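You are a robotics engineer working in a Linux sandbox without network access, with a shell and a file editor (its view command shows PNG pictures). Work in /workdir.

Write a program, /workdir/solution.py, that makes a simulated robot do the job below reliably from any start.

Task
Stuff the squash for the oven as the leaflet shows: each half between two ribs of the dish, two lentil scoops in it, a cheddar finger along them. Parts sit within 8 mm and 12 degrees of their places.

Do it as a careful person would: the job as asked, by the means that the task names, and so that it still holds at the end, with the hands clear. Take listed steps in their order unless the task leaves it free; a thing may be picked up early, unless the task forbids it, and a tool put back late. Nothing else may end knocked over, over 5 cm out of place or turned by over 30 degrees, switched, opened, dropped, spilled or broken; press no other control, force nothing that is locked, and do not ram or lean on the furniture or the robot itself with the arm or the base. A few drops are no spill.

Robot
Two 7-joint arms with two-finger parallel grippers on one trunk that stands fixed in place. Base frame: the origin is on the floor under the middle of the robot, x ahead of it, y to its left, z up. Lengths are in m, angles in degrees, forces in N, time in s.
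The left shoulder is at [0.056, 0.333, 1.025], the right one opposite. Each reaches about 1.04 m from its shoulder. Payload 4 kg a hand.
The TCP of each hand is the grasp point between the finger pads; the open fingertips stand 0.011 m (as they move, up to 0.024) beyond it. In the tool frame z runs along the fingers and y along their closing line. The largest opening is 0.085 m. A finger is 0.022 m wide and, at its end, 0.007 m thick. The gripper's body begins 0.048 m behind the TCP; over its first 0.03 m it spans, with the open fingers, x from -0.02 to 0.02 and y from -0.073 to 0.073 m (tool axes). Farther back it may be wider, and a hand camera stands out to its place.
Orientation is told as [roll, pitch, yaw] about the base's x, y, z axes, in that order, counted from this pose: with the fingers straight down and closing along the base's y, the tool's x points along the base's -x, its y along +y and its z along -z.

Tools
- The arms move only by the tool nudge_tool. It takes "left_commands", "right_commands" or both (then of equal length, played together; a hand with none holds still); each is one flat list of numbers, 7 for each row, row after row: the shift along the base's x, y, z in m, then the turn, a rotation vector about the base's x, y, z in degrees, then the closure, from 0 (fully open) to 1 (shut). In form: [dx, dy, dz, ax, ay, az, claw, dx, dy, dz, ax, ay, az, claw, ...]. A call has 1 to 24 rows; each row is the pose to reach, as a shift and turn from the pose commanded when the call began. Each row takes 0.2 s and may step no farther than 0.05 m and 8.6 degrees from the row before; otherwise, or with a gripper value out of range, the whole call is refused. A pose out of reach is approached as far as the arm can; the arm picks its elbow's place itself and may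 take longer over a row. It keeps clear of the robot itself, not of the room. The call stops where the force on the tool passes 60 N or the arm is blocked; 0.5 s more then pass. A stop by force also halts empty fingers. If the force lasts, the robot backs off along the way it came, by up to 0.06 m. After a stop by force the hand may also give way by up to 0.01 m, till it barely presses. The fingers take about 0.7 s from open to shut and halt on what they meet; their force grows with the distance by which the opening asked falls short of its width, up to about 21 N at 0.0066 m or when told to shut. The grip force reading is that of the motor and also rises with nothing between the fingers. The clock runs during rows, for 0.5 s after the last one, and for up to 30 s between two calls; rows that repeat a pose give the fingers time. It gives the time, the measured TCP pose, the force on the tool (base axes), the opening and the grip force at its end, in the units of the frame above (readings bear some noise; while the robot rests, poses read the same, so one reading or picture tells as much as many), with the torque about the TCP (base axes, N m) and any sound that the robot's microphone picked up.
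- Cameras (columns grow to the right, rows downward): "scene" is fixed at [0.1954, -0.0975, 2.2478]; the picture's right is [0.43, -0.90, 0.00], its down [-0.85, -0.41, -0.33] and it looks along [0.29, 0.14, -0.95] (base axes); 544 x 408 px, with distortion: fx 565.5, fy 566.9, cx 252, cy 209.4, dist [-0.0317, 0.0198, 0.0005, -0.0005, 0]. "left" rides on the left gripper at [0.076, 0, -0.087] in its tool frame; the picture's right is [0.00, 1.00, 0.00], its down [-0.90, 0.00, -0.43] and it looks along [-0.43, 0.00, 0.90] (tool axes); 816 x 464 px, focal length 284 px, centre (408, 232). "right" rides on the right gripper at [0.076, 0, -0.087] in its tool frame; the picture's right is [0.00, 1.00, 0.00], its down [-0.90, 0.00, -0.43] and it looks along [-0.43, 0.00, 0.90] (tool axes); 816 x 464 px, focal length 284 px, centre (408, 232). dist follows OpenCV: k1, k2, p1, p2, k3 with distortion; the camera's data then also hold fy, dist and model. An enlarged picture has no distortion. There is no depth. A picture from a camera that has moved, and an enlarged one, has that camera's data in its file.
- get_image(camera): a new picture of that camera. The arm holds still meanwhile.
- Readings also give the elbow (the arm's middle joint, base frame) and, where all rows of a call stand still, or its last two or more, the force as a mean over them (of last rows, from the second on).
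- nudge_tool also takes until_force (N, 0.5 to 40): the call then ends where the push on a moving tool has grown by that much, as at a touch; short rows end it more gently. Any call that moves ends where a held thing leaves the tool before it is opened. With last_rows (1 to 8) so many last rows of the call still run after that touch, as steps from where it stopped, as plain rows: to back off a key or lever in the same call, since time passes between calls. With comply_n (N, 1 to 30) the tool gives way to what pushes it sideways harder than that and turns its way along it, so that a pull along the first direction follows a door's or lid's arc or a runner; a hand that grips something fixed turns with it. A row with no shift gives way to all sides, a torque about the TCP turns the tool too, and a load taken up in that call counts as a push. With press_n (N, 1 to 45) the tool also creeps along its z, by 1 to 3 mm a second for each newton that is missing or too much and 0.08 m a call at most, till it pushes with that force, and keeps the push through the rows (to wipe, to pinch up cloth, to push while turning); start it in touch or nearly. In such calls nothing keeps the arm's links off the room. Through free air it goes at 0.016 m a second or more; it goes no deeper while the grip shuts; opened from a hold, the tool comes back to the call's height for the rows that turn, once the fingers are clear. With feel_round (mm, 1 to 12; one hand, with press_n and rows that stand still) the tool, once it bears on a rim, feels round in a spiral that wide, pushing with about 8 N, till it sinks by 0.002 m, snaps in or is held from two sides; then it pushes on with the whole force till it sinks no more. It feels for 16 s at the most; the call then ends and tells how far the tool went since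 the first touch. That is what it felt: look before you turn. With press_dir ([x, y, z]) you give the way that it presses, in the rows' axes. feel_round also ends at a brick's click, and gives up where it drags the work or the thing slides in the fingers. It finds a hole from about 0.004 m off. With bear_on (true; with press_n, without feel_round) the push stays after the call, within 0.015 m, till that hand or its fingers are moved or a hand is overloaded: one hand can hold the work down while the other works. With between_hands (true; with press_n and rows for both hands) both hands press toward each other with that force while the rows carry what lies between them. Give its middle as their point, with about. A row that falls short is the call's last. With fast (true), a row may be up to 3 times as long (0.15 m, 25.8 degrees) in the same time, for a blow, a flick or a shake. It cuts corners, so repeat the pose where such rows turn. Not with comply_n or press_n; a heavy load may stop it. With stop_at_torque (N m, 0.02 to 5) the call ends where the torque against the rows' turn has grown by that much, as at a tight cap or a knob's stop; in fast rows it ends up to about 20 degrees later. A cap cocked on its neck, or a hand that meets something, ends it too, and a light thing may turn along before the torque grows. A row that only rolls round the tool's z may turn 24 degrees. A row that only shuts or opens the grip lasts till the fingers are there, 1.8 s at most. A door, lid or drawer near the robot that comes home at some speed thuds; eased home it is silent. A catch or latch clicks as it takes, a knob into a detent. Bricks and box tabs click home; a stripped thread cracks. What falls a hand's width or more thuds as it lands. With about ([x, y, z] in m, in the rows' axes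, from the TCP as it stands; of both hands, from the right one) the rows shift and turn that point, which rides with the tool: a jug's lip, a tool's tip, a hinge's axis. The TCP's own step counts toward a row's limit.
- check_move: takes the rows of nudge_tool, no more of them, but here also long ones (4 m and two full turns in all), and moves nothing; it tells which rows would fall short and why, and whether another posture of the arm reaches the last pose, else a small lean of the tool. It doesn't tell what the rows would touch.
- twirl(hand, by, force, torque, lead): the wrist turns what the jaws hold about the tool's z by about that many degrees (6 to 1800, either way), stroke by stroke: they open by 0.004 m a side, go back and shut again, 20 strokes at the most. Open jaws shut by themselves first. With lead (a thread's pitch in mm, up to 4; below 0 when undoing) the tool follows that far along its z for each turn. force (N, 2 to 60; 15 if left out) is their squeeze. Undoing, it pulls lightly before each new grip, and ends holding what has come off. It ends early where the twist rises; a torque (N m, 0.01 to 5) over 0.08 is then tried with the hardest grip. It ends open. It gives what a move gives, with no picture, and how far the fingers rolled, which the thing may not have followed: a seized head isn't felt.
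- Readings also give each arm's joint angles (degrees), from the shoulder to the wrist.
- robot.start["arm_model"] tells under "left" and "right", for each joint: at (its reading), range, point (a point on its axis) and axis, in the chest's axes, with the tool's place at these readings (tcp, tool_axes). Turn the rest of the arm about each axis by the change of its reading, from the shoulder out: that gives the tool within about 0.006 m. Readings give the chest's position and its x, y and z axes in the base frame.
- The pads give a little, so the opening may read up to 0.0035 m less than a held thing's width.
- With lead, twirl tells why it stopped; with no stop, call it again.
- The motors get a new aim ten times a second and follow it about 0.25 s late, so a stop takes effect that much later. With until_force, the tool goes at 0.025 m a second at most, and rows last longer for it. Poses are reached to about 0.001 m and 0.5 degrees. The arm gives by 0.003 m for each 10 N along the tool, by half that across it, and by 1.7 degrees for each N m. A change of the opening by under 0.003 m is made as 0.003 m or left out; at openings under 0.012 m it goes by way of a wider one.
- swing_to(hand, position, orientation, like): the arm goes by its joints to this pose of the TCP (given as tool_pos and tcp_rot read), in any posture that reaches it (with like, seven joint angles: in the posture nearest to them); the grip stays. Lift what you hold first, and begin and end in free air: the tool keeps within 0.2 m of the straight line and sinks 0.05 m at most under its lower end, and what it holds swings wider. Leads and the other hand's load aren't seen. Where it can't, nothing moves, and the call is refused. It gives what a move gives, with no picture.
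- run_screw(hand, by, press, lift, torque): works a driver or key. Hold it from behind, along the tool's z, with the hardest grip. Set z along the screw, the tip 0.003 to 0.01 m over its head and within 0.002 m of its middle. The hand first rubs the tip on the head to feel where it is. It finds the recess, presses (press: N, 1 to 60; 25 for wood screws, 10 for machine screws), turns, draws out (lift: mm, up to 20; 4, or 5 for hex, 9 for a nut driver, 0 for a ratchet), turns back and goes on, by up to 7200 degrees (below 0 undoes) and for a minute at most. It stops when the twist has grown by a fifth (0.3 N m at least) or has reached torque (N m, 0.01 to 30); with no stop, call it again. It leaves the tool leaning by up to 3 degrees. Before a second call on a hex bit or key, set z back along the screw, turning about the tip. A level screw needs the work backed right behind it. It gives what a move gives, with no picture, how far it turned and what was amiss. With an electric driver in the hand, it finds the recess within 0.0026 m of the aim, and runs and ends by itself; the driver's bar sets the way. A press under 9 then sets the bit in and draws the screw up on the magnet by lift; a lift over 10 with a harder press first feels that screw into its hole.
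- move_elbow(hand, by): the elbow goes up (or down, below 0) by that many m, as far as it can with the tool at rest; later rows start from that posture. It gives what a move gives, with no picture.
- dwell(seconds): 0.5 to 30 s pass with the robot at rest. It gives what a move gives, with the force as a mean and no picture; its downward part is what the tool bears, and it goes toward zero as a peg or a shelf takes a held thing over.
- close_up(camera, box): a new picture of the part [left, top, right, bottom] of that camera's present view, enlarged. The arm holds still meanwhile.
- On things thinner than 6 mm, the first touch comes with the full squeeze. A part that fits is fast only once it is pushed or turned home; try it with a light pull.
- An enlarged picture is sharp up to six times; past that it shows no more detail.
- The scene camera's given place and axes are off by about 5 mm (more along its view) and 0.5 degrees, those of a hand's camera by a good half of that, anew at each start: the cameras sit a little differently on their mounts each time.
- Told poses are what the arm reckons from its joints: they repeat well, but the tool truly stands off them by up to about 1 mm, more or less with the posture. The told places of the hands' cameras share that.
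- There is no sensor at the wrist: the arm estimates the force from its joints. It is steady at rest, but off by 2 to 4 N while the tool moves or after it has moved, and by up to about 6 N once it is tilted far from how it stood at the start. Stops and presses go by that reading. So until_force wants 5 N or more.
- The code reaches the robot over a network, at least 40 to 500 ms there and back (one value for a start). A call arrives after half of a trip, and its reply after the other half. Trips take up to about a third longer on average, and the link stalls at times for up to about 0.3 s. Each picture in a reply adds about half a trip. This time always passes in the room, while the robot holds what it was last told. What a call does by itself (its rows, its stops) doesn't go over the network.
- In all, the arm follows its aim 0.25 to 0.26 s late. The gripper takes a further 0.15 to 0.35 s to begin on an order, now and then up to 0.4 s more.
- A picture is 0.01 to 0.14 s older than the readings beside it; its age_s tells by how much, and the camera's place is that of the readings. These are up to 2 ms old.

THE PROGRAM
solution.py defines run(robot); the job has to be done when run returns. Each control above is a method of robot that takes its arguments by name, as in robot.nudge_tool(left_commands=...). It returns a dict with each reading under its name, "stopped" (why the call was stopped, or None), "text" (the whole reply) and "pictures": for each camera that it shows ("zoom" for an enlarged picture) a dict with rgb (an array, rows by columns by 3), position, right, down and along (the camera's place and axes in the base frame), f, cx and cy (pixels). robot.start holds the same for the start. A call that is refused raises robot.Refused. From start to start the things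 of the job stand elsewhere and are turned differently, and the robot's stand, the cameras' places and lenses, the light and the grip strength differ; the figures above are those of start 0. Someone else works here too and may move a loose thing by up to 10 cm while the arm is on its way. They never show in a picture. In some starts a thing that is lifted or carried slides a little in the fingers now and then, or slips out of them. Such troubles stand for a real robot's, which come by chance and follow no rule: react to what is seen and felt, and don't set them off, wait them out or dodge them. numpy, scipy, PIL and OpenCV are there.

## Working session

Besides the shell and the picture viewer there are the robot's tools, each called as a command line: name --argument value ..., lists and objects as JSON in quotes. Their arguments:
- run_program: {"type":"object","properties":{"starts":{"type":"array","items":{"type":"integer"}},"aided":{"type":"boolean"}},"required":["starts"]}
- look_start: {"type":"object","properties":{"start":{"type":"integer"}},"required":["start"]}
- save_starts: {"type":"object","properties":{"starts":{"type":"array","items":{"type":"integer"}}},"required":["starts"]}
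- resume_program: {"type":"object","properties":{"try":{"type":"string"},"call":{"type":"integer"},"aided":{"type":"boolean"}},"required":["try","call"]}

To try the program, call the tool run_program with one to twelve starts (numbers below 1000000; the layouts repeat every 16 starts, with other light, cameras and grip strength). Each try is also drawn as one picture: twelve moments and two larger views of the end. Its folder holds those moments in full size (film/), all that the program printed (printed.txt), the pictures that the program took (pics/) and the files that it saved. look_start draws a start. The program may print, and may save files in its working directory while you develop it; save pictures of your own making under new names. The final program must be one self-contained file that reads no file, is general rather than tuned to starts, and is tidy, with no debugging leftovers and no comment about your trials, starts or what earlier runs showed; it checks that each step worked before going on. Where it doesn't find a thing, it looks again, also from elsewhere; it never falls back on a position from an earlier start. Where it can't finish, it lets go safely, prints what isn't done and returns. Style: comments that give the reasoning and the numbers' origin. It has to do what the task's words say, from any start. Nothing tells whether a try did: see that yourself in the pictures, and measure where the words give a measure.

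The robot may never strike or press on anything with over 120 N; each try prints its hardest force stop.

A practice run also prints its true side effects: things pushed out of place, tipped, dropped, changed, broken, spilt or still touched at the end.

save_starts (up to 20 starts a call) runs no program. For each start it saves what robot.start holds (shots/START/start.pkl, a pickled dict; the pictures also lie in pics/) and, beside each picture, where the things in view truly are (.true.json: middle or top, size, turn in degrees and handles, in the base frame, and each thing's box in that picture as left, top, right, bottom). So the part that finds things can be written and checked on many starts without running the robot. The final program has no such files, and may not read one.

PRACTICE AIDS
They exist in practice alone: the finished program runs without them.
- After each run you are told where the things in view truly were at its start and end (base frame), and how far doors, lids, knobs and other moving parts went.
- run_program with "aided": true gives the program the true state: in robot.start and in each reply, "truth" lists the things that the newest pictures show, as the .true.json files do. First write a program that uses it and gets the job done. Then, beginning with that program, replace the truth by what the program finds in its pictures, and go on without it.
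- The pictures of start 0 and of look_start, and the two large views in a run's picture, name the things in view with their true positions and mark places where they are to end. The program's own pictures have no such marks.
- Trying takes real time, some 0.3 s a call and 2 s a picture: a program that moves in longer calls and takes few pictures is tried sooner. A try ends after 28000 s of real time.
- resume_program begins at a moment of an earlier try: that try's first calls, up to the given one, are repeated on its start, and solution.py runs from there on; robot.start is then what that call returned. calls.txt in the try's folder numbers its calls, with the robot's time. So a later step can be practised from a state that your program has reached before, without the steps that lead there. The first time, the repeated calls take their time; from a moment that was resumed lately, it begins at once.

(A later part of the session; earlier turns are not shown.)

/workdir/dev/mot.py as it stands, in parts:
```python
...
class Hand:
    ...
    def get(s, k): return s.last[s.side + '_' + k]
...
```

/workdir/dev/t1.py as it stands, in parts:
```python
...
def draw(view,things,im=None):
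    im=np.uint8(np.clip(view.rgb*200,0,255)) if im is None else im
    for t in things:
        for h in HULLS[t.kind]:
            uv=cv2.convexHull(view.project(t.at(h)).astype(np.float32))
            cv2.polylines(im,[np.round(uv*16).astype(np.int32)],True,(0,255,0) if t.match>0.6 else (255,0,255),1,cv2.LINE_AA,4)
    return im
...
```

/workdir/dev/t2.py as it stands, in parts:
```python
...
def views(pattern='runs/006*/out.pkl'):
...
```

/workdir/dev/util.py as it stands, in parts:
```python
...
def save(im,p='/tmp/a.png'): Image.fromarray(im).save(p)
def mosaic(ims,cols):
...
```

View /tmp/a.png

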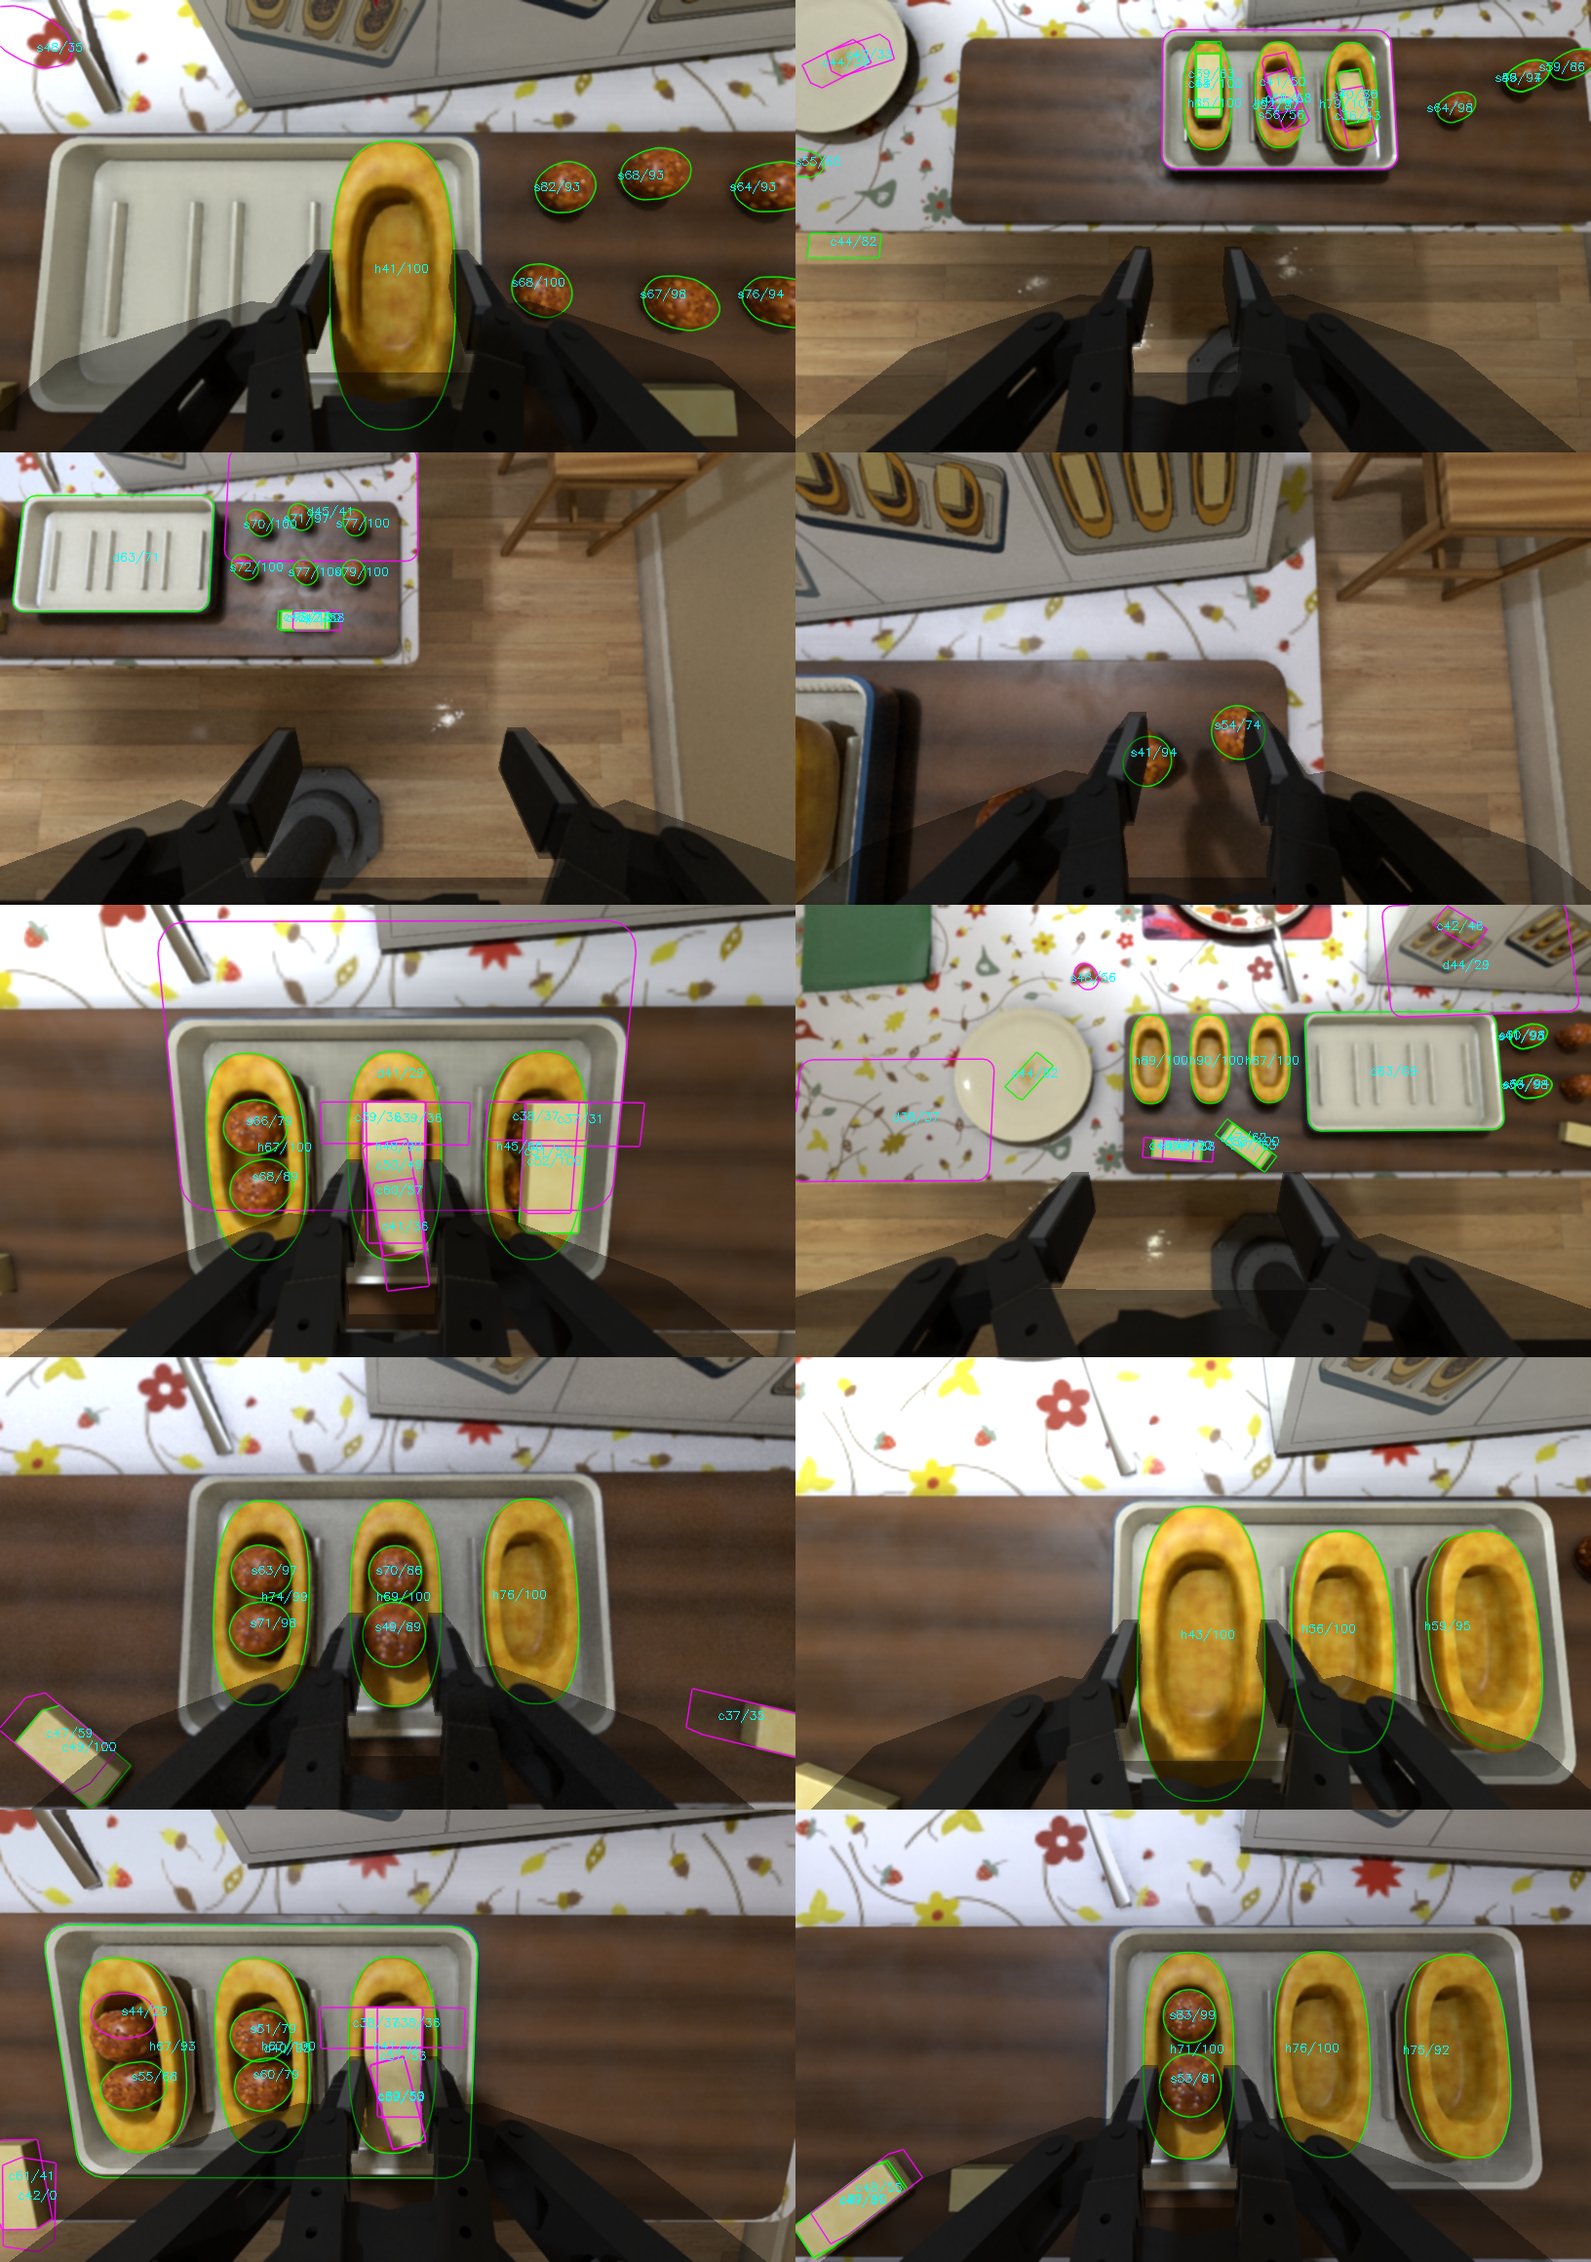

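```bash
cd /workdir && cat > dev/t4.py <<'E'
from t2 import *
ims=[]
want=[('006_start3','left',0),('006_start0','left',16),('006_start6','right',5),('006_start3','right',11),('006_start1','left',11),('006_start3','right',19)]
cnt={}
for f,v in views():
    key=(f['run'],f['side']); cnt[key]=cnt.get(key,-1)+1
    if (*key,cnt[key]) not in want: continue
    M=v.maps
    im=M['half'][...,None]*[255,160,0]+M['scoop'][...,None]*[255,0,60]+M['cheddar'][...,None]*[0,255,0]+M['dish'][...,None]*[60,60,255]
    ims+=[draw(v,[])[:380],np.uint8(np.clip(im,0,255))[:380]]
save(mosaic(ims,2))
E
python3 dev/t4.py
```

```text
(no output)
```

View /tmp/a.png

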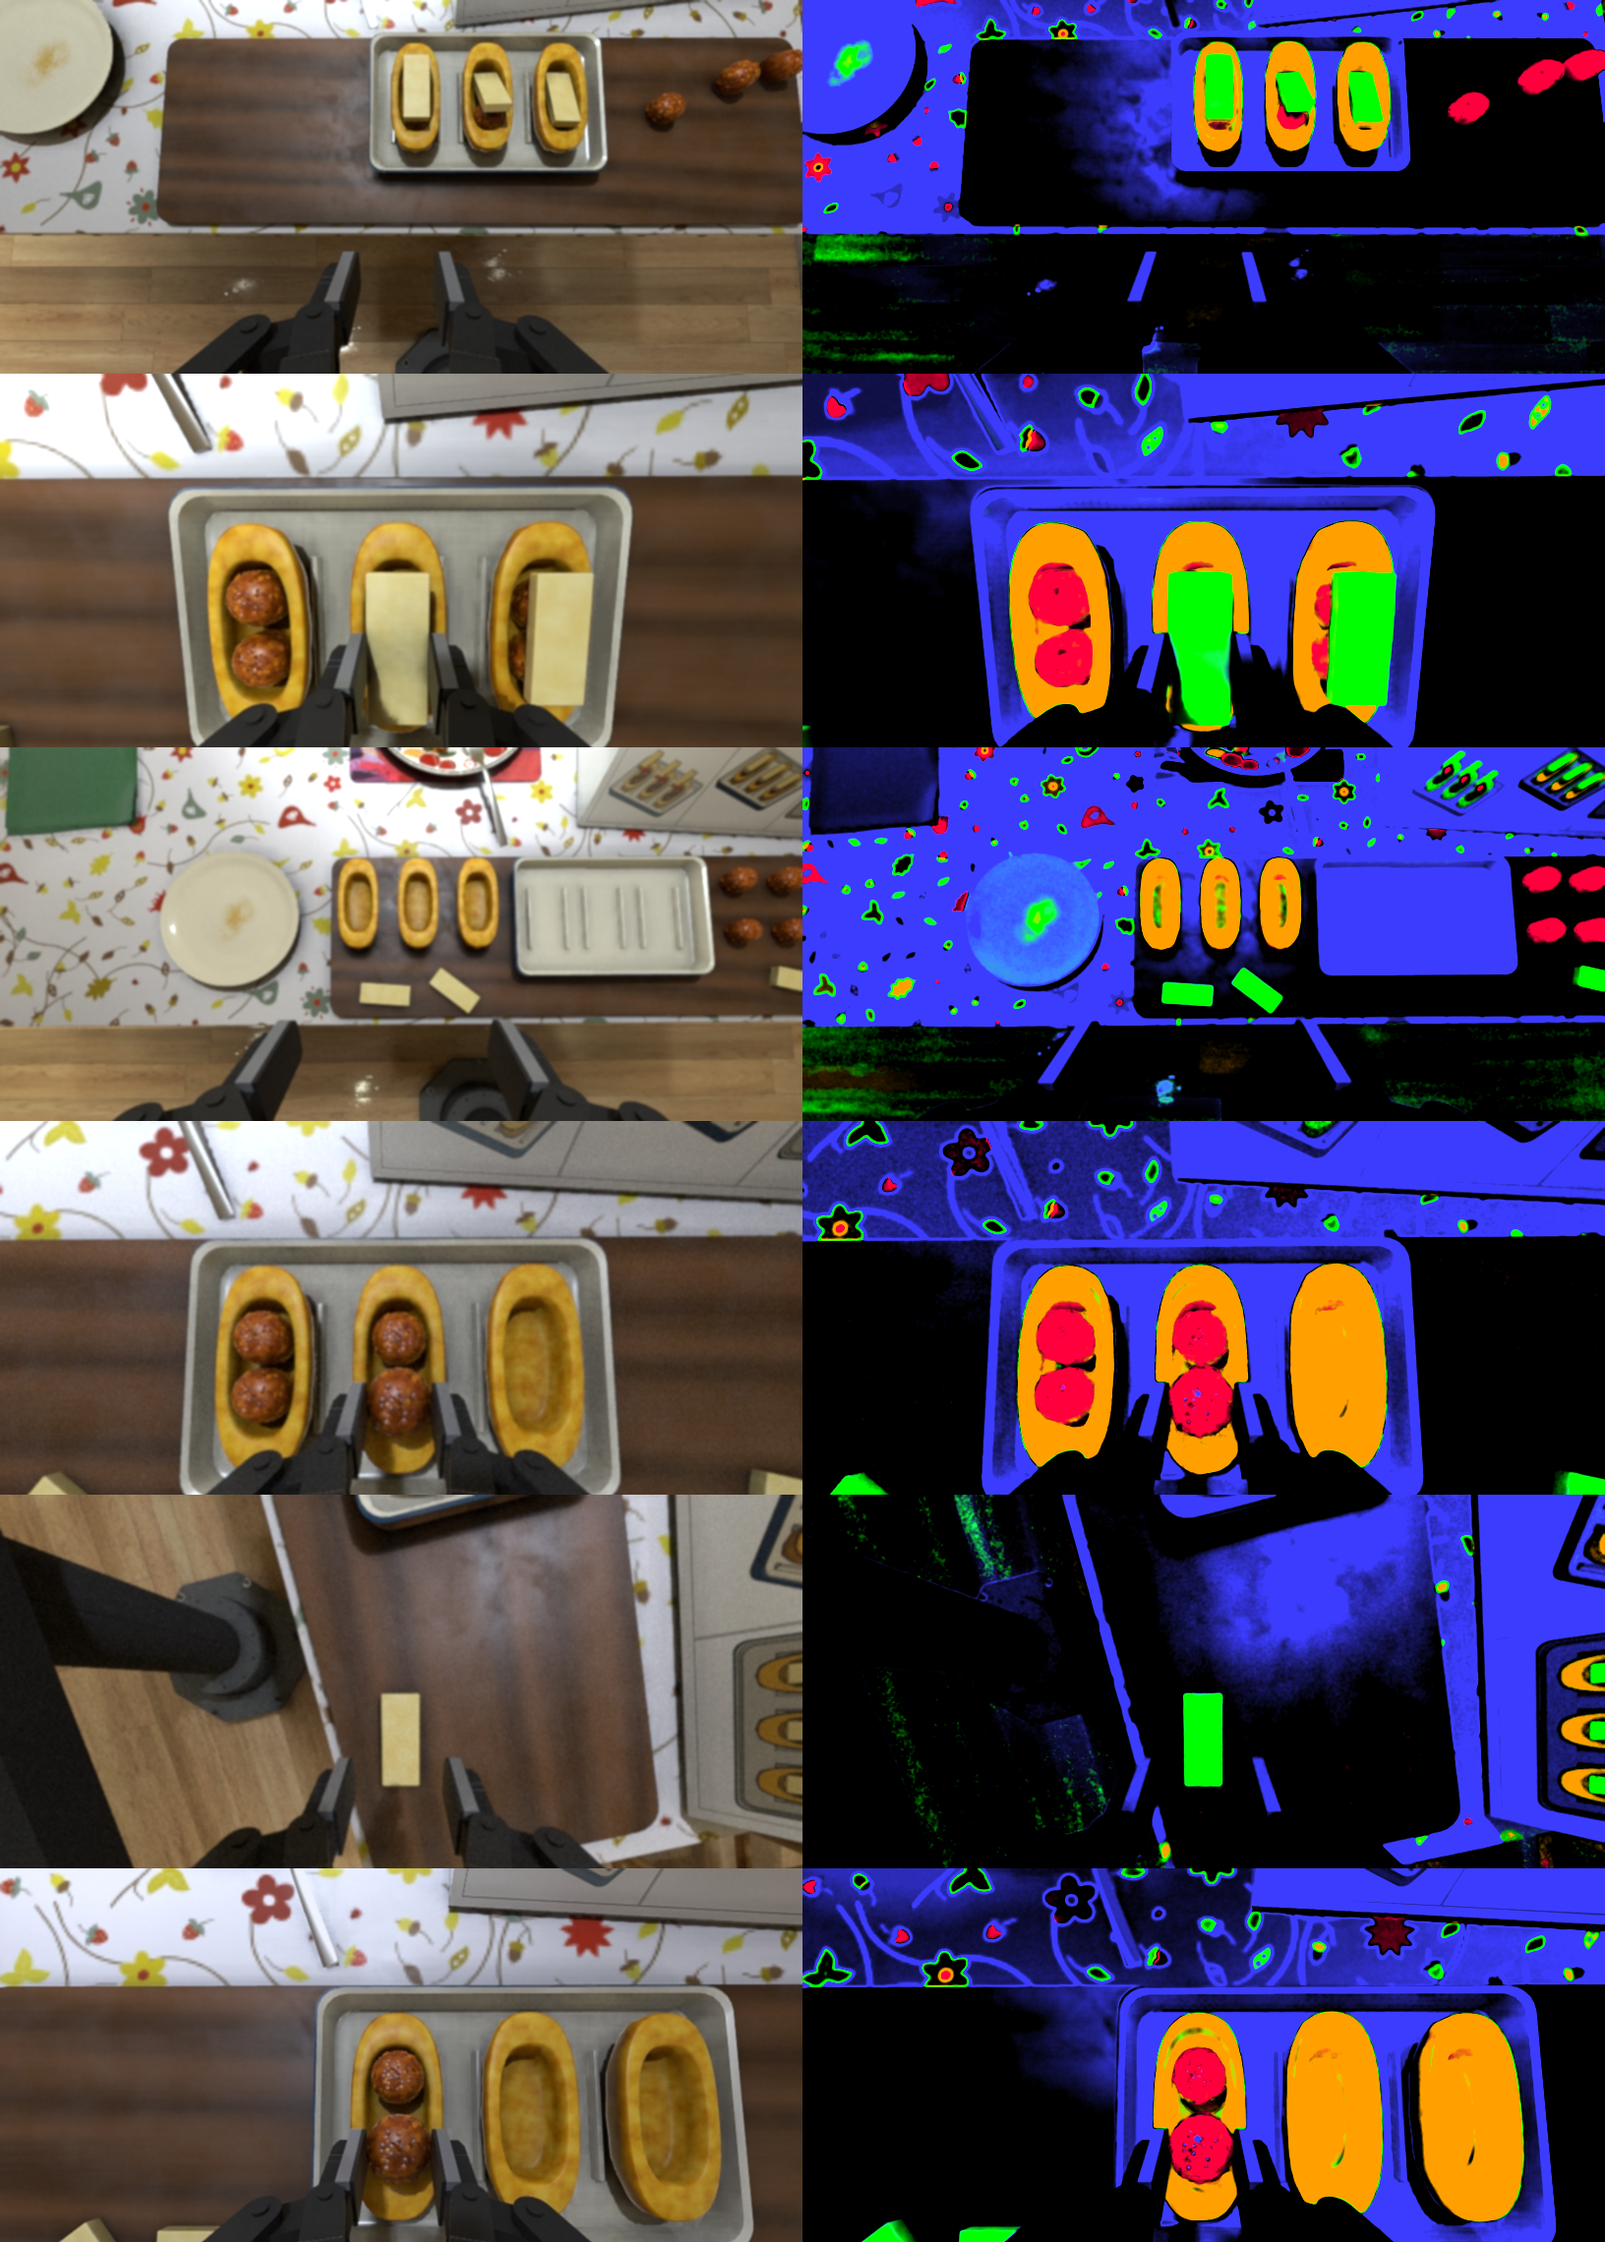

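```bash
cd /workdir && cat > dev/t4.py <<'E'
from t2 import *
ims=[]
def cm(a,lo,hi): return cv2.applyColorMap(np.uint8(np.clip((a-lo)/(hi-lo),0,1)*255),cv2.COLORMAP_TURBO)[...,::-1]
want=[('006_start3','left',0),('006_start0','left',16),('006_start6','right',5),('006_start3','right',11),('006_start1','right',0),('006_start3','right',19),('006_start5','left',2),('006_start5','right',0),('006_start6','left',5),('006_start0','right',5)]
cnt={}
for f,v in views():
    key=(f['run'],f['side']); cnt[key]=cnt.get(key,-1)+1
    if (*key,cnt[key]) not in want: continue
    r,g,b=np.moveaxis(v.rgb,-1,0)
    ims+=[cm((g-(r+b)/2)/(g+.05),-.08,.08)[:380]]
save(mosaic(ims,2))
E
python3 dev/t4.py
```

```text
(no output)
```

View /tmp/a.png

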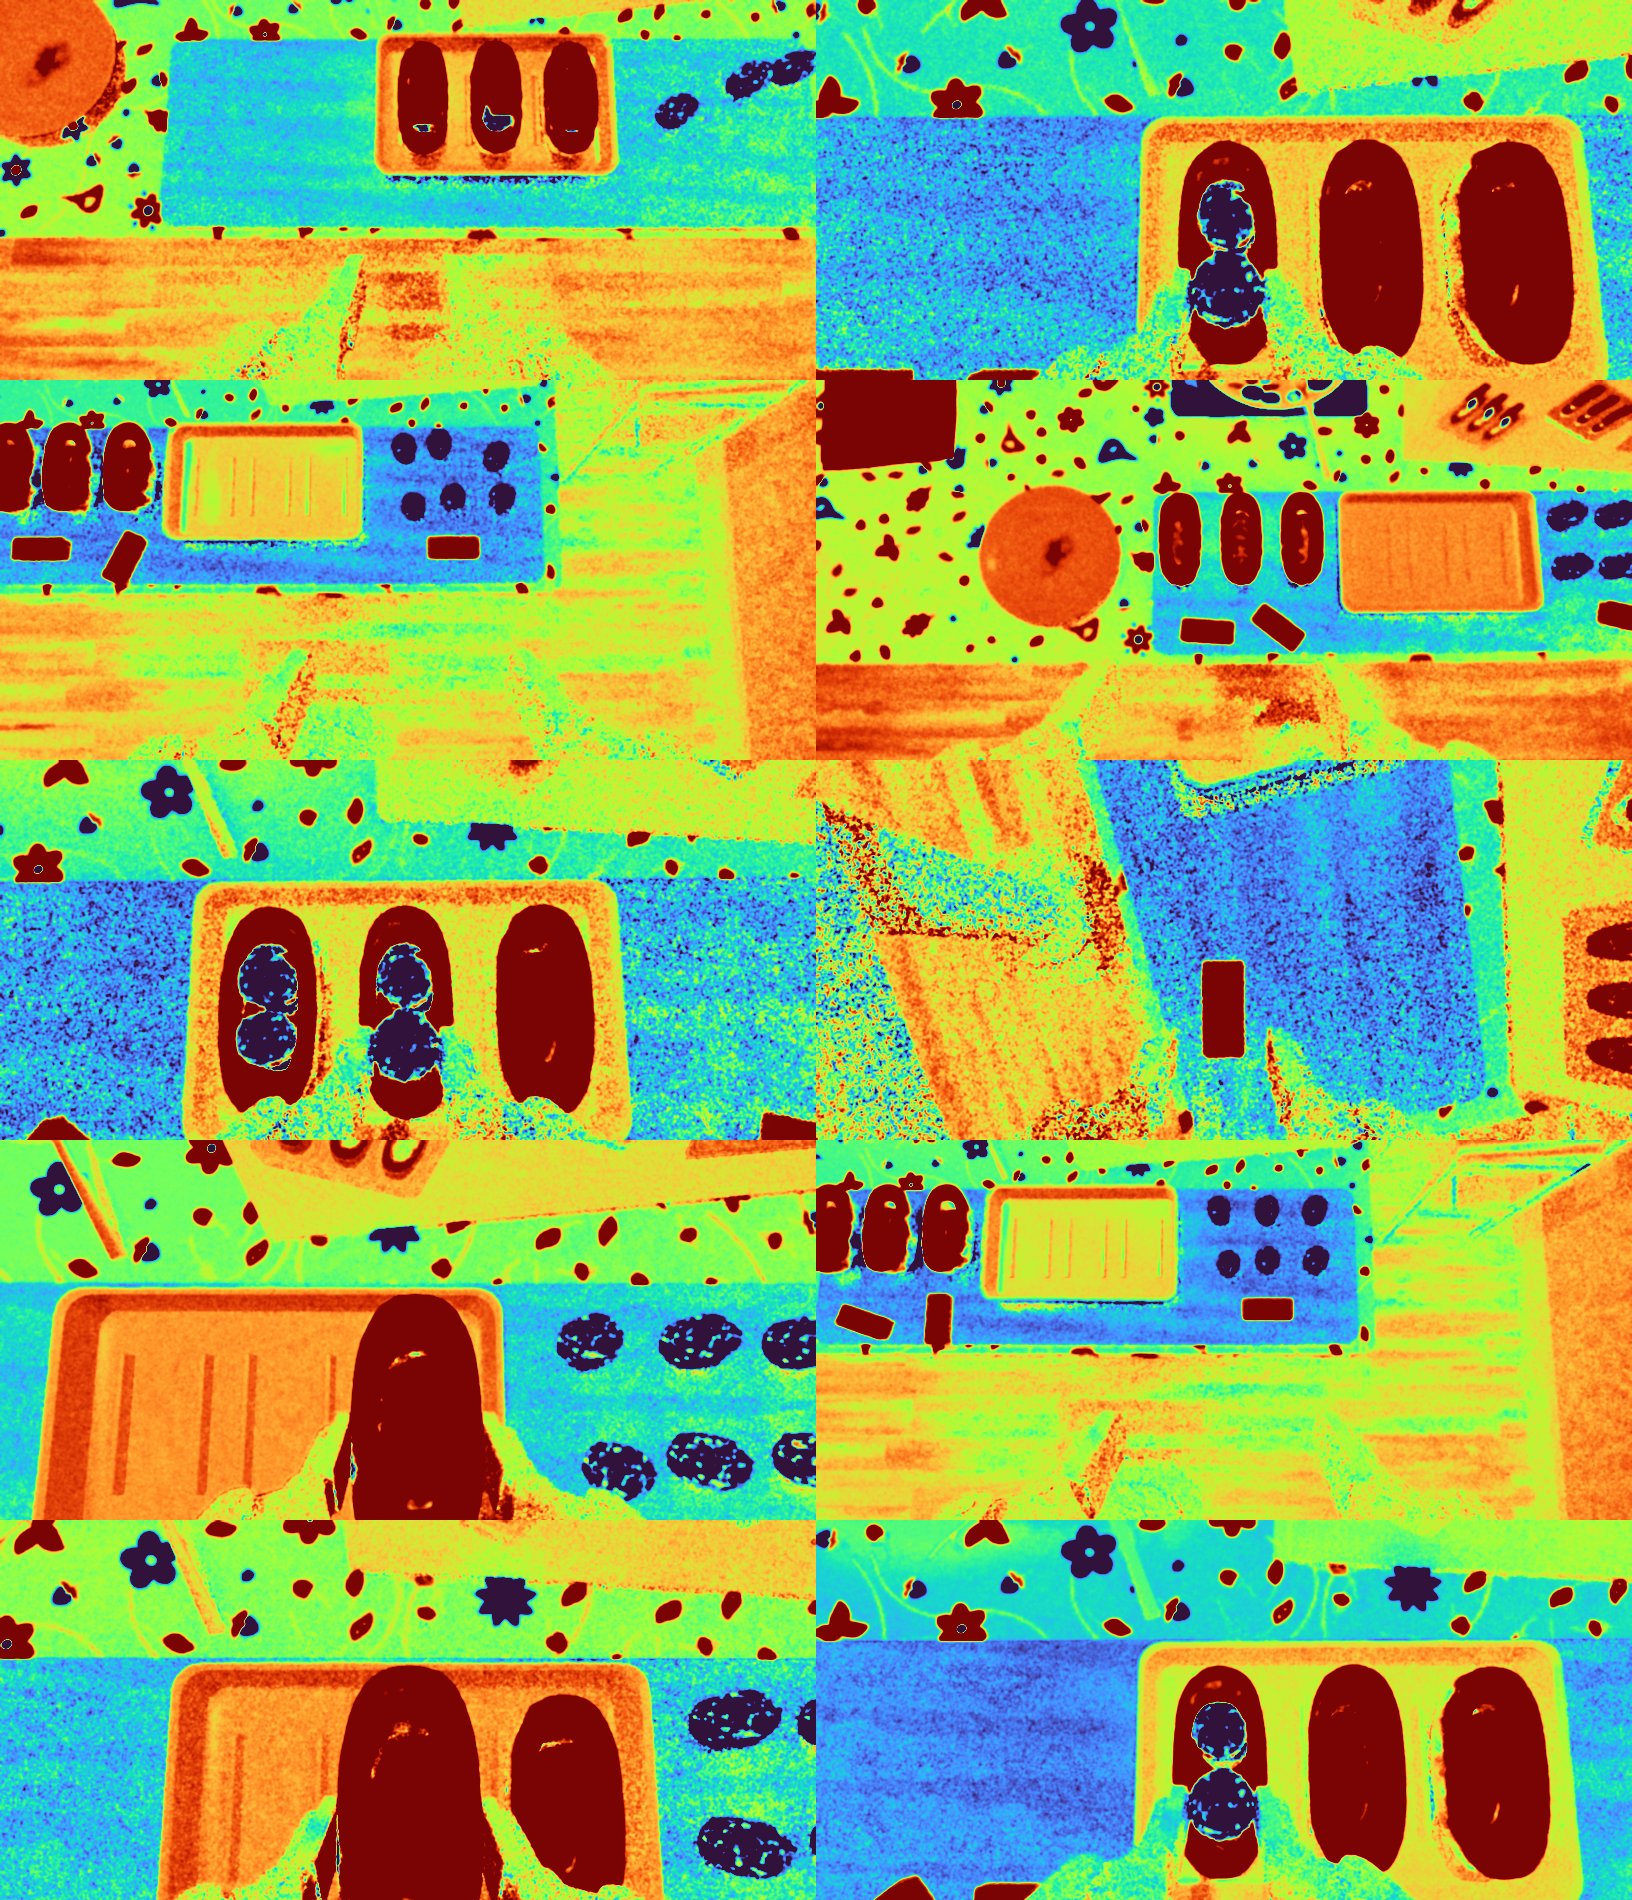

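```bash
cd /workdir && cat dev/e4.py && for r in 010_start1 011_start15 012_start0 012_start1; do echo == $r; head -c 3500 runs/$r/printed.txt; done
```

```text
def run(robot):
    R = Hand(robot,'right'); R.flip(); R.move([0.46,-0.3,1.05], attitude(0,30), claw=0)
    T = robot.get_image(camera='right')['truth']
    def near(T,c): return min([t for t in T if 'scoop' in t['name']], key=lambda t:np.linalg.norm(np.array(t['centre'][:2])-c[:2]))
    f=open('log.txt','w')
    rng=np.random.default_rng(0)
    S={'a':(0.0295,),'b':(0.0283,),'c':(0.0304,),'d':(0.033,0.0295),'e':(0.0315,0.0283)}
    res={k:[] for k in S}
    A=attitude(0,25); a,b=4,8
    def pose(c): return np.array([c[0],c[1],0.771])-A.apply([b/1000-0.011,0,tip(0.031)-a/1000])
    for n,c in enumerate([t['centre'] for t in T if 'scoop' in t['name']]):
        c=np.array(near(T,np.array(c))['centre'])
        R.move(pose(c)+[0,0,0.06], A, claw=1-0.042/0.085); robot.get_image(camera='right')
        for k in range(40):
            name='abcde'[(k+n)%5]
            t=near(R.last['truth'],c)
            if t['tilt']>10 or np.linalg.norm(c-t['centre'])>0.006: res[name].append('FLUNG'); break
            c=np.array(t['centre'])
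            R.move(pose(c)+[*rng.normal(0,0.0006,2),0],hold=0,step=0.012)
            s=''
            for ask in S[name]:
                R.gap(ask,0)
                if R.last['stopped']: s+='S'
            g,F=R.get('finger_gap'),R.get('finger_force')
            R.last=robot.dwell(seconds=0.5)
            if abs(g-R.get('finger_gap'))>0.0005 or F>8 or g>0.0325: s+='[%.1f/%.0f]'%(1000*g,F)
            res[name].append(('%d.%d'%(n,k)+s+'_' if s else '')+'%.0f'%R.get('finger_force'))
            R.gap(0.040,0)
        R.gap(0.044); R.move(R.p+[0,0,0.06]); T=R.last['truth']
    for k in res: print(k,' '.join(res[k]),file=f)
== 010_start1
== 011_start15
== 012_start0
== 012_start1
```

```bash
cd /workdir && for r in 011_start15 012_start0 012_start1; do echo == $r; head -c 2500 runs/$r/log.txt; done; ls runs/012_start0; tail -5 runs/012_start0/calls.txt
```

```text
== 011_start15
still 1.0:30.7/4 2.1:30.7/4 3.2:30.7/5 4.2:30.7/4 5.3:30.7/4
still 1.2:30.7/4 2.2:30.7/4 3.3:30.7/4 4.4:30.7/4 5.5:30.7/4
still 1.3:31.4/4 2.4:31.4/3 3.5:31.4/4 4.6:31.4/4 5.6:31.4/3
still 1.2:31.4/3 2.2:31.4/3 3.3:31.4/3 4.4:31.4/3 5.5:31.4/4
still 1.2:31.4/4 2.2:31.4/4 3.3:31.4/3 4.4:31.4/4 5.5:31.4/4
still 1.2:31.4/3 2.3:31.4/3 3.4:31.4/3 4.5:31.4/3 5.6:31.4/3
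still 1.2:31.4/4 2.3:31.4/3 3.4:31.4/4 4.5:31.4/3 5.6:31.4/3
still 1.2:31.4/3 2.3:31.4/3 3.3:31.4/3 4.4:31.4/4 5.5:31.4/4
still 1.2:31.4/4 2.2:31.4/3 3.3:31.4/3 4.4:31.4/4 5.5:31.4/4
still 1.0:31.4/3 2.1:31.4/3 3.2:31.4/3 4.3:31.4/3 5.4:31.4/3
still 1.0:31.4/3 2.1:31.4/3 3.2:31.4/3 4.2:31.4/4 5.3:31.4/4
still 1.2:31.4/4 2.2:31.4/3 3.3:31.4/4 4.4:31.4/4 5.5:31.4/3
still 1.1:31.4/4 2.2:31.4/3 3.3:31.4/3 4.4:31.4/3 5.5:31.4/3
still 1.1:31.4/3 2.2:31.4/3 3.3:31.4/3 4.4:31.4/3 5.5:31.4/3
still 1.2:31.4/3 2.3:31.4/3 3.4:31.4/3 4.5:31.4/3 5.5:31.4/3
still 1.2:31.4/3 2.3:31.4/3 3.4:31.4/3 4.5:31.4/3 5.5:31.4/3
still 1.0:31.4/3 2.1:31.4/3 3.1:31.4/3 4.2:31.4/3 5.3:31.4/4
still 1.3:31.4/3 2.4:31.4/4 3.5:31.4/3 4.6:31.4/3 5.7:31.4/3
still 1.1:31.4/3 2.2:31.4/3 3.3:31.4/3 4.4:31.4/4 5.5:31.4/4
still 1.0:31.4/3 2.1:31.4/3 3.2:31.4/3 4.3:31.4/3 5.3:31.4/3
still 1.2:31.4/3 2.2:31.4/3 3.3:31.4/3 4.4:31.4/4 5.5:31.4/4
still 1.1:31.4/3 2.2:31.4/3 3.3:31.4/3 4.4:31.4/4 5.5:31.4/3
still 1.2:31.4/3 2.3:31.4/4 3.4:31.4/3 4.5:31.4/3 5.5:31.4/4
still 1.2:31.4/3 2.3:31.4/4 3.3:31.4/3 4.4:31.4/4 5.5:31.4/4
move 1.1:29.7/0 2.2:29.7/0 3.3:29.7/0 4.4:29.7/0 5.5:29.7/0
move 1.2:30.4/3 2.3:30.4/3 3.4:30.4/2 4.5:30.4/2 5.6:30.4/2
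move 1.2:30.4/3 2.3:30.4/3 3.3:30.4/3 4.4:30.4/3 5.5:30.4/2
move 1.2:30.4/3 2.3:30.4/3 3.3:30.4/3 4.4:30.4/3 5.5:30.4/4
move 1.2:30.4/3 2.3:30.4/3 3.4:30.4/3 4.5:30.4/3 5.5:30.4/3
move 1.2:28.4/28 2.2:30.0/0 3.3:30.0/0 4.4:30.0/0 5.5:30.0/0
move 0.9:30.0/0 2.0:30.0/0 3.1:30.0/0 4.3:30.0/0 5.4:30.0/0
move 1.1:30.0/0 2.2:30.0/0 3.3:30.0/0 4.4:30.0/0 5.5:30.0/0
move 1.2:30.0/0 2.3:30.0/0 3.4:30.0/0 4.5:30.0/0 5.6:30.0/0
move 1.0:30.0/0 2.1:30.0/0 3.2:30.0/0 4.2:30.0/0 5.3:30.0/0
move 1.0:30.0/0 2.1:30.0/0 3.1:30.0/0 4.2:30.0/0 5.3:30.0/0
move 1.2:30.0/0 2.3:30.0/0 3.3:30.0/0 4.4:30.0/0 5.5:30.0/0
move 1.1:30.0/0 2.2:30.0/0 3.3:30.0/0 4.4:30.0/0 5.5:30.0/0
move 1.2:30.0/0 2.3:30.0/0 3.4:30.0/0 4.5:30.0/0 5.5:30.0/0
move 1.0:30.0/0 2.1:30.0/0 3.1:30.0/0 4.2:30.0/0 5.3:30.0/0
move 1.1:30.0/0 2.2:30.0/0 3.3:30.0/0 4.4:30.0/0 5.5:30.0/0
move 1.1:30.0/0 2.2:30.0/0 3.3:30.0/0 4.4:30.0/0 5.5:30.0/0
move 1.1:30.0/0== 012_start0
a 3 0.5[30.8/8]_18 3 4 0.20[29.7/18]_3 0.25[37.4/0]_8 4 0.35[30.4/7]_2 1.4[29.0/18]_2 1.9S_1 2 1.19S[38.8/0]_1 1.24S[31.5/0]_1 1.29S_1 1 2 2.3[39.2/0]_19 2.8S_1 2.13[29.0/17]_2 2 2.23S[33.3/2]_2 1 1 2.38[28.7/18]_2 3.2[29.7/17]_2 3 3 3 4 3 3 4 4.1[30.8/4]_18 4.6[30.8/10]_3 3 3 2 3 3 3 5.0[34.7/0]_7 3 3 3 5.20S[31.8/1]_3 3 3 4
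b 5 5 5 5 5 5 4 4 3 4 3 4 5 5 3 4 3 5 3 3 4 3 3 2 6 5 5 4 6 6 5 4 6 6 6 5 5 5 5 5 5 5 6 5 5 5 5 5
c 2 2 2 2 2 2 1 2 0 0 1 0 0 0 0 0 2 1 1 0 0 0 0 0 3.4S_1 2 2 2 3.24S[30.4/0]_1 3.29S[38.8/0]_1 2 2 2 4.8[30.1/18]_1 4.13S[38.1/1]_0 2 2 2 2 2 1 2 5.12S_1 5.17S_2 2 2 5.32S[36.7/2]_2 5.37[30.1/18]_0
d 4 0.8[30.4/7]_3 3 4 0.23[30.4/8]_0 0.28[30.4/7]_0 4 0.38[30.4/1]_0 1.2[29.0/18]_1 1 2 1 1 2 1.32[28.7/17]_1 2 2.1[30.4/2]_2 2.6[29.0/17]_5 2.11[29.0/18]_2 2.16[29.0/17]_2 2.21[28.7/17]_2 1 1 1 3.0[30.4/7]_2 3 3.10[30.4/7]_3 3.15[30.8/1]_2 4 3 2 3 4 3 3 4.19[30.4/7]_18 4.24[30.4/7]_3 1 4.34[30.4/7]_3 6 2 4 3 4 3 5.28[30.8/1]_0 3 3
e 6 4 4 6 5 6 5 5 3 3 4 3 2 4 4 4 4 4 5 4 3 3 3 3 6 5 4 5 5 5 5 4 6 6 4 5 6 5 5 4 5 5 5 5 4 5 4 4
== 012_start1
a 3 1 2 1 2 2 1 1 2 3 2 2 2 1.29S_2 1 1 2 2 2 2 2 2 2.33S_2 2 3 3.7S[34.9/2]_1 2 3.17S[37.9/1]_2 3.22[30.0/5]_2 2 1 1 4.1S[32.3/2]_2 1 2 0 0 0 1 0 2 2 5.10S_2 1 1 1 1 1
b 5 4 4 3 3 3 3 3 4 3 3 4 4 4 3 3 4 4 4 3 4 4 4 4 4 4 4 4 4 3 3 4 4 3 4.12[38.4/0]_3 3 4.22[28.0/21]_3 4.27[28.0/22]_1 4.32[28.0/21]_2 2 3 4 4 3 4 4 4 3
c 2 0 0 0 1 0 0 0 2 0 0 0 1 0 0 0 2 1 1 1 1 2 2 1 2 1 2 0 0 0 0 0 0 0 0 0 0 0 1 0 1 0 0 0 0 0 0 0
d 2 3 2 0.18[28.8/20]_1 0.23[28.8/19]_2 1 1 1 1.2[30.4/18]_1 3 2 3 1.22[29.3/20]_2 1.27[28.8/20]_19 2 1 2.1[30.4/9]_8 3 2.11[30.0/8]_22 2.16[30.0/7]_1 2 2 2 3 3.0[29.5/21]_3 3.5[29.5/20]_2 5 2 3 3.25[28.8/21]_2 1 1 4.4[28.8/20]_1 1 0 1 2 1 1 0 3 3 5.13[28.8/20]_2 5.18[28.8/20]_2 1 1 1 1
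e 5 5 4 3 4 4 3 3 5 6 5 5 4 3 3 4 6 6 6 6 5 4 5 5 5 4 5 5 4 4 3 4 5 4 3 4.15[28.0/21]_3 2 2 4.30[28.0/21]_21 2 5 4 3 3 4 3 3 3
calls.txt
film
film.png
log.txt
pics
printed.txt
solution.py
1080 1174.7 s nudge_tool
1081 1175.8 s dwell
1082 1176.9 s nudge_tool
1083 1178.3 s nudge_tool
1084 1179.4 s nudge_tool
```

```bash
cd /workdir && df -h . /tmp | cat; du -sh runs; ls runs/006_start1/pics | head -12; head -12 runs/006_start1/calls.txt; cat runs/006_start1/pics/$(ls runs/006_start1/pics | grep json | sed -n 5p) | head -c 600; ls runs/006_start1/film; tail -c 1500 runs/006_start0/printed.txt
```

```text
Filesystem      Size  Used Avail Use% Mounted on
/dev/vda        252G  2.0G   80G   3% /
/dev/vda        252G  2.0G   80G   3% /
536M	runs
000_left.json
000_left.png
000_right.json
000_right.png
000_scene.json
000_scene.png
010_left.json
010_left.png
011_right.json
011_right.png
012_zoom.json
012_zoom.png
1 3.4 s nudge_tool
2 6.9 s nudge_tool
3 9.2 s nudge_tool
4 12.8 s nudge_tool
5 16.3 s nudge_tool
6 18.5 s nudge_tool
7 18.9 s get_image
8 19.6 s get_image
9 20.2 s close_up
10 21.0 s close_up
11 23.5 s nudge_tool
12 24.9 s nudge_tool
{"position": [0.4828, -0.2995, 1.1621], "right": [0.001, -1.0, 0.0019], "down": [-0.9971, -0.0011, -0.0758], "along": [0.0758, -0.0019, -0.9971], "f": 284.2, "cx": 408.0, "cy": 232.0, "age_s": 0.048}00_0s.png
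01_18s.png
02_39s.png
03_57s.png
04_76s.png
05_100s.png
06_117s.png
07_151s.png
08_180s.png
09_211s.png
10_265s.png
11_304s.png
  83. -35.] -75.0 0 [50.3, 60.0, 22.7, 55.3, 0.4, 43.7, -42.8]
LOST [([0.677, 0.183, 0.79], -90.0, 0), ([0.711, 0.183, 0.79], -75.0, 0), ([0.728, -0.2, 0.773], 13.0, 180), ([0.672, -0.165, 0.773], -90.0, 0), ([0.747, -0.235, 0.773], -90.0, 0), ([0.672, -0.235, 0.773], -90.0, 0)]
scoop grip (0.0311, 3.1) (0.0311, 3.2) off [-1.  1.  0.] -90.0 0 [54.7, 56.9, 25.3, 63.3, -0.8, 40.1, -44.0]
   placed [  2.   2. -12.] -84.0 0
scoop grip (0.0311, 3.1) (0.0297, 0.1) off [-32.  84. -35.] -84.0 0 [40.6, 46.7, 20.7, 85.5, -1.2, 23.2, -28.7]
LOST [([0.677, 0.183, 0.79], -90.0, 0), ([0.711, 0.183, 0.79], -75.0, 0), ([0.728, -0.2, 0.773], 13.0, 180), ([0.679, 0.102, 0.79], -84.0, 0), ([0.747, -0.235, 0.773], -90.0, 0), ([0.689, -0.118, 0.773], -89.0, 0)]
scoop grip (0.0311, 3.0) (0.029, 0.0) off [  2.  84. -35.] -84.0 0 [15.5, 44.8, 8.8, 87.1, -1.6, 19.0, -9.5]
LOST [([0.677, 0.183, 0.79], -90.0, 0), ([0.711, 0.183, 0.79], -75.0, 0), ([0.726, -0.203, 0.775], 38.0, 88), ([0.679, 0.102, 0.79], -84.0, 0), ([0.744, -0.264, 0.776], 53.0, 100), ([0.689, -0.118, 0.773], -89.0, 0)]
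cheddar grip (0.028, 2.9) (0.028, 2.9) off [-1.  0. -5.] -90.0 2 [36.8, 55.0, 8.6, 57.7, 3.4, 52.5, -34.5]
   placed [ -3.   0. -28.] -91.0 16
cheddar grip (0.028, 1.9) (0.028, 2.5) off [ 1.  0. -1.] 90.0 1 [10.7, 50.2, -25.2, 73.3, 37.2, 47.6, -47.2]
   placed [  1.   0. -28.] 92.0 34
cheddar grip (0.028, 2.2) (0.028, 1.9) off [1. 1. 1.] 90.0 0 [1.7, 47.1, -25.2, 80.3, 35.9, 42.6, -40.6]
   placed [ 0.  1. -1.] 90.0 0
```

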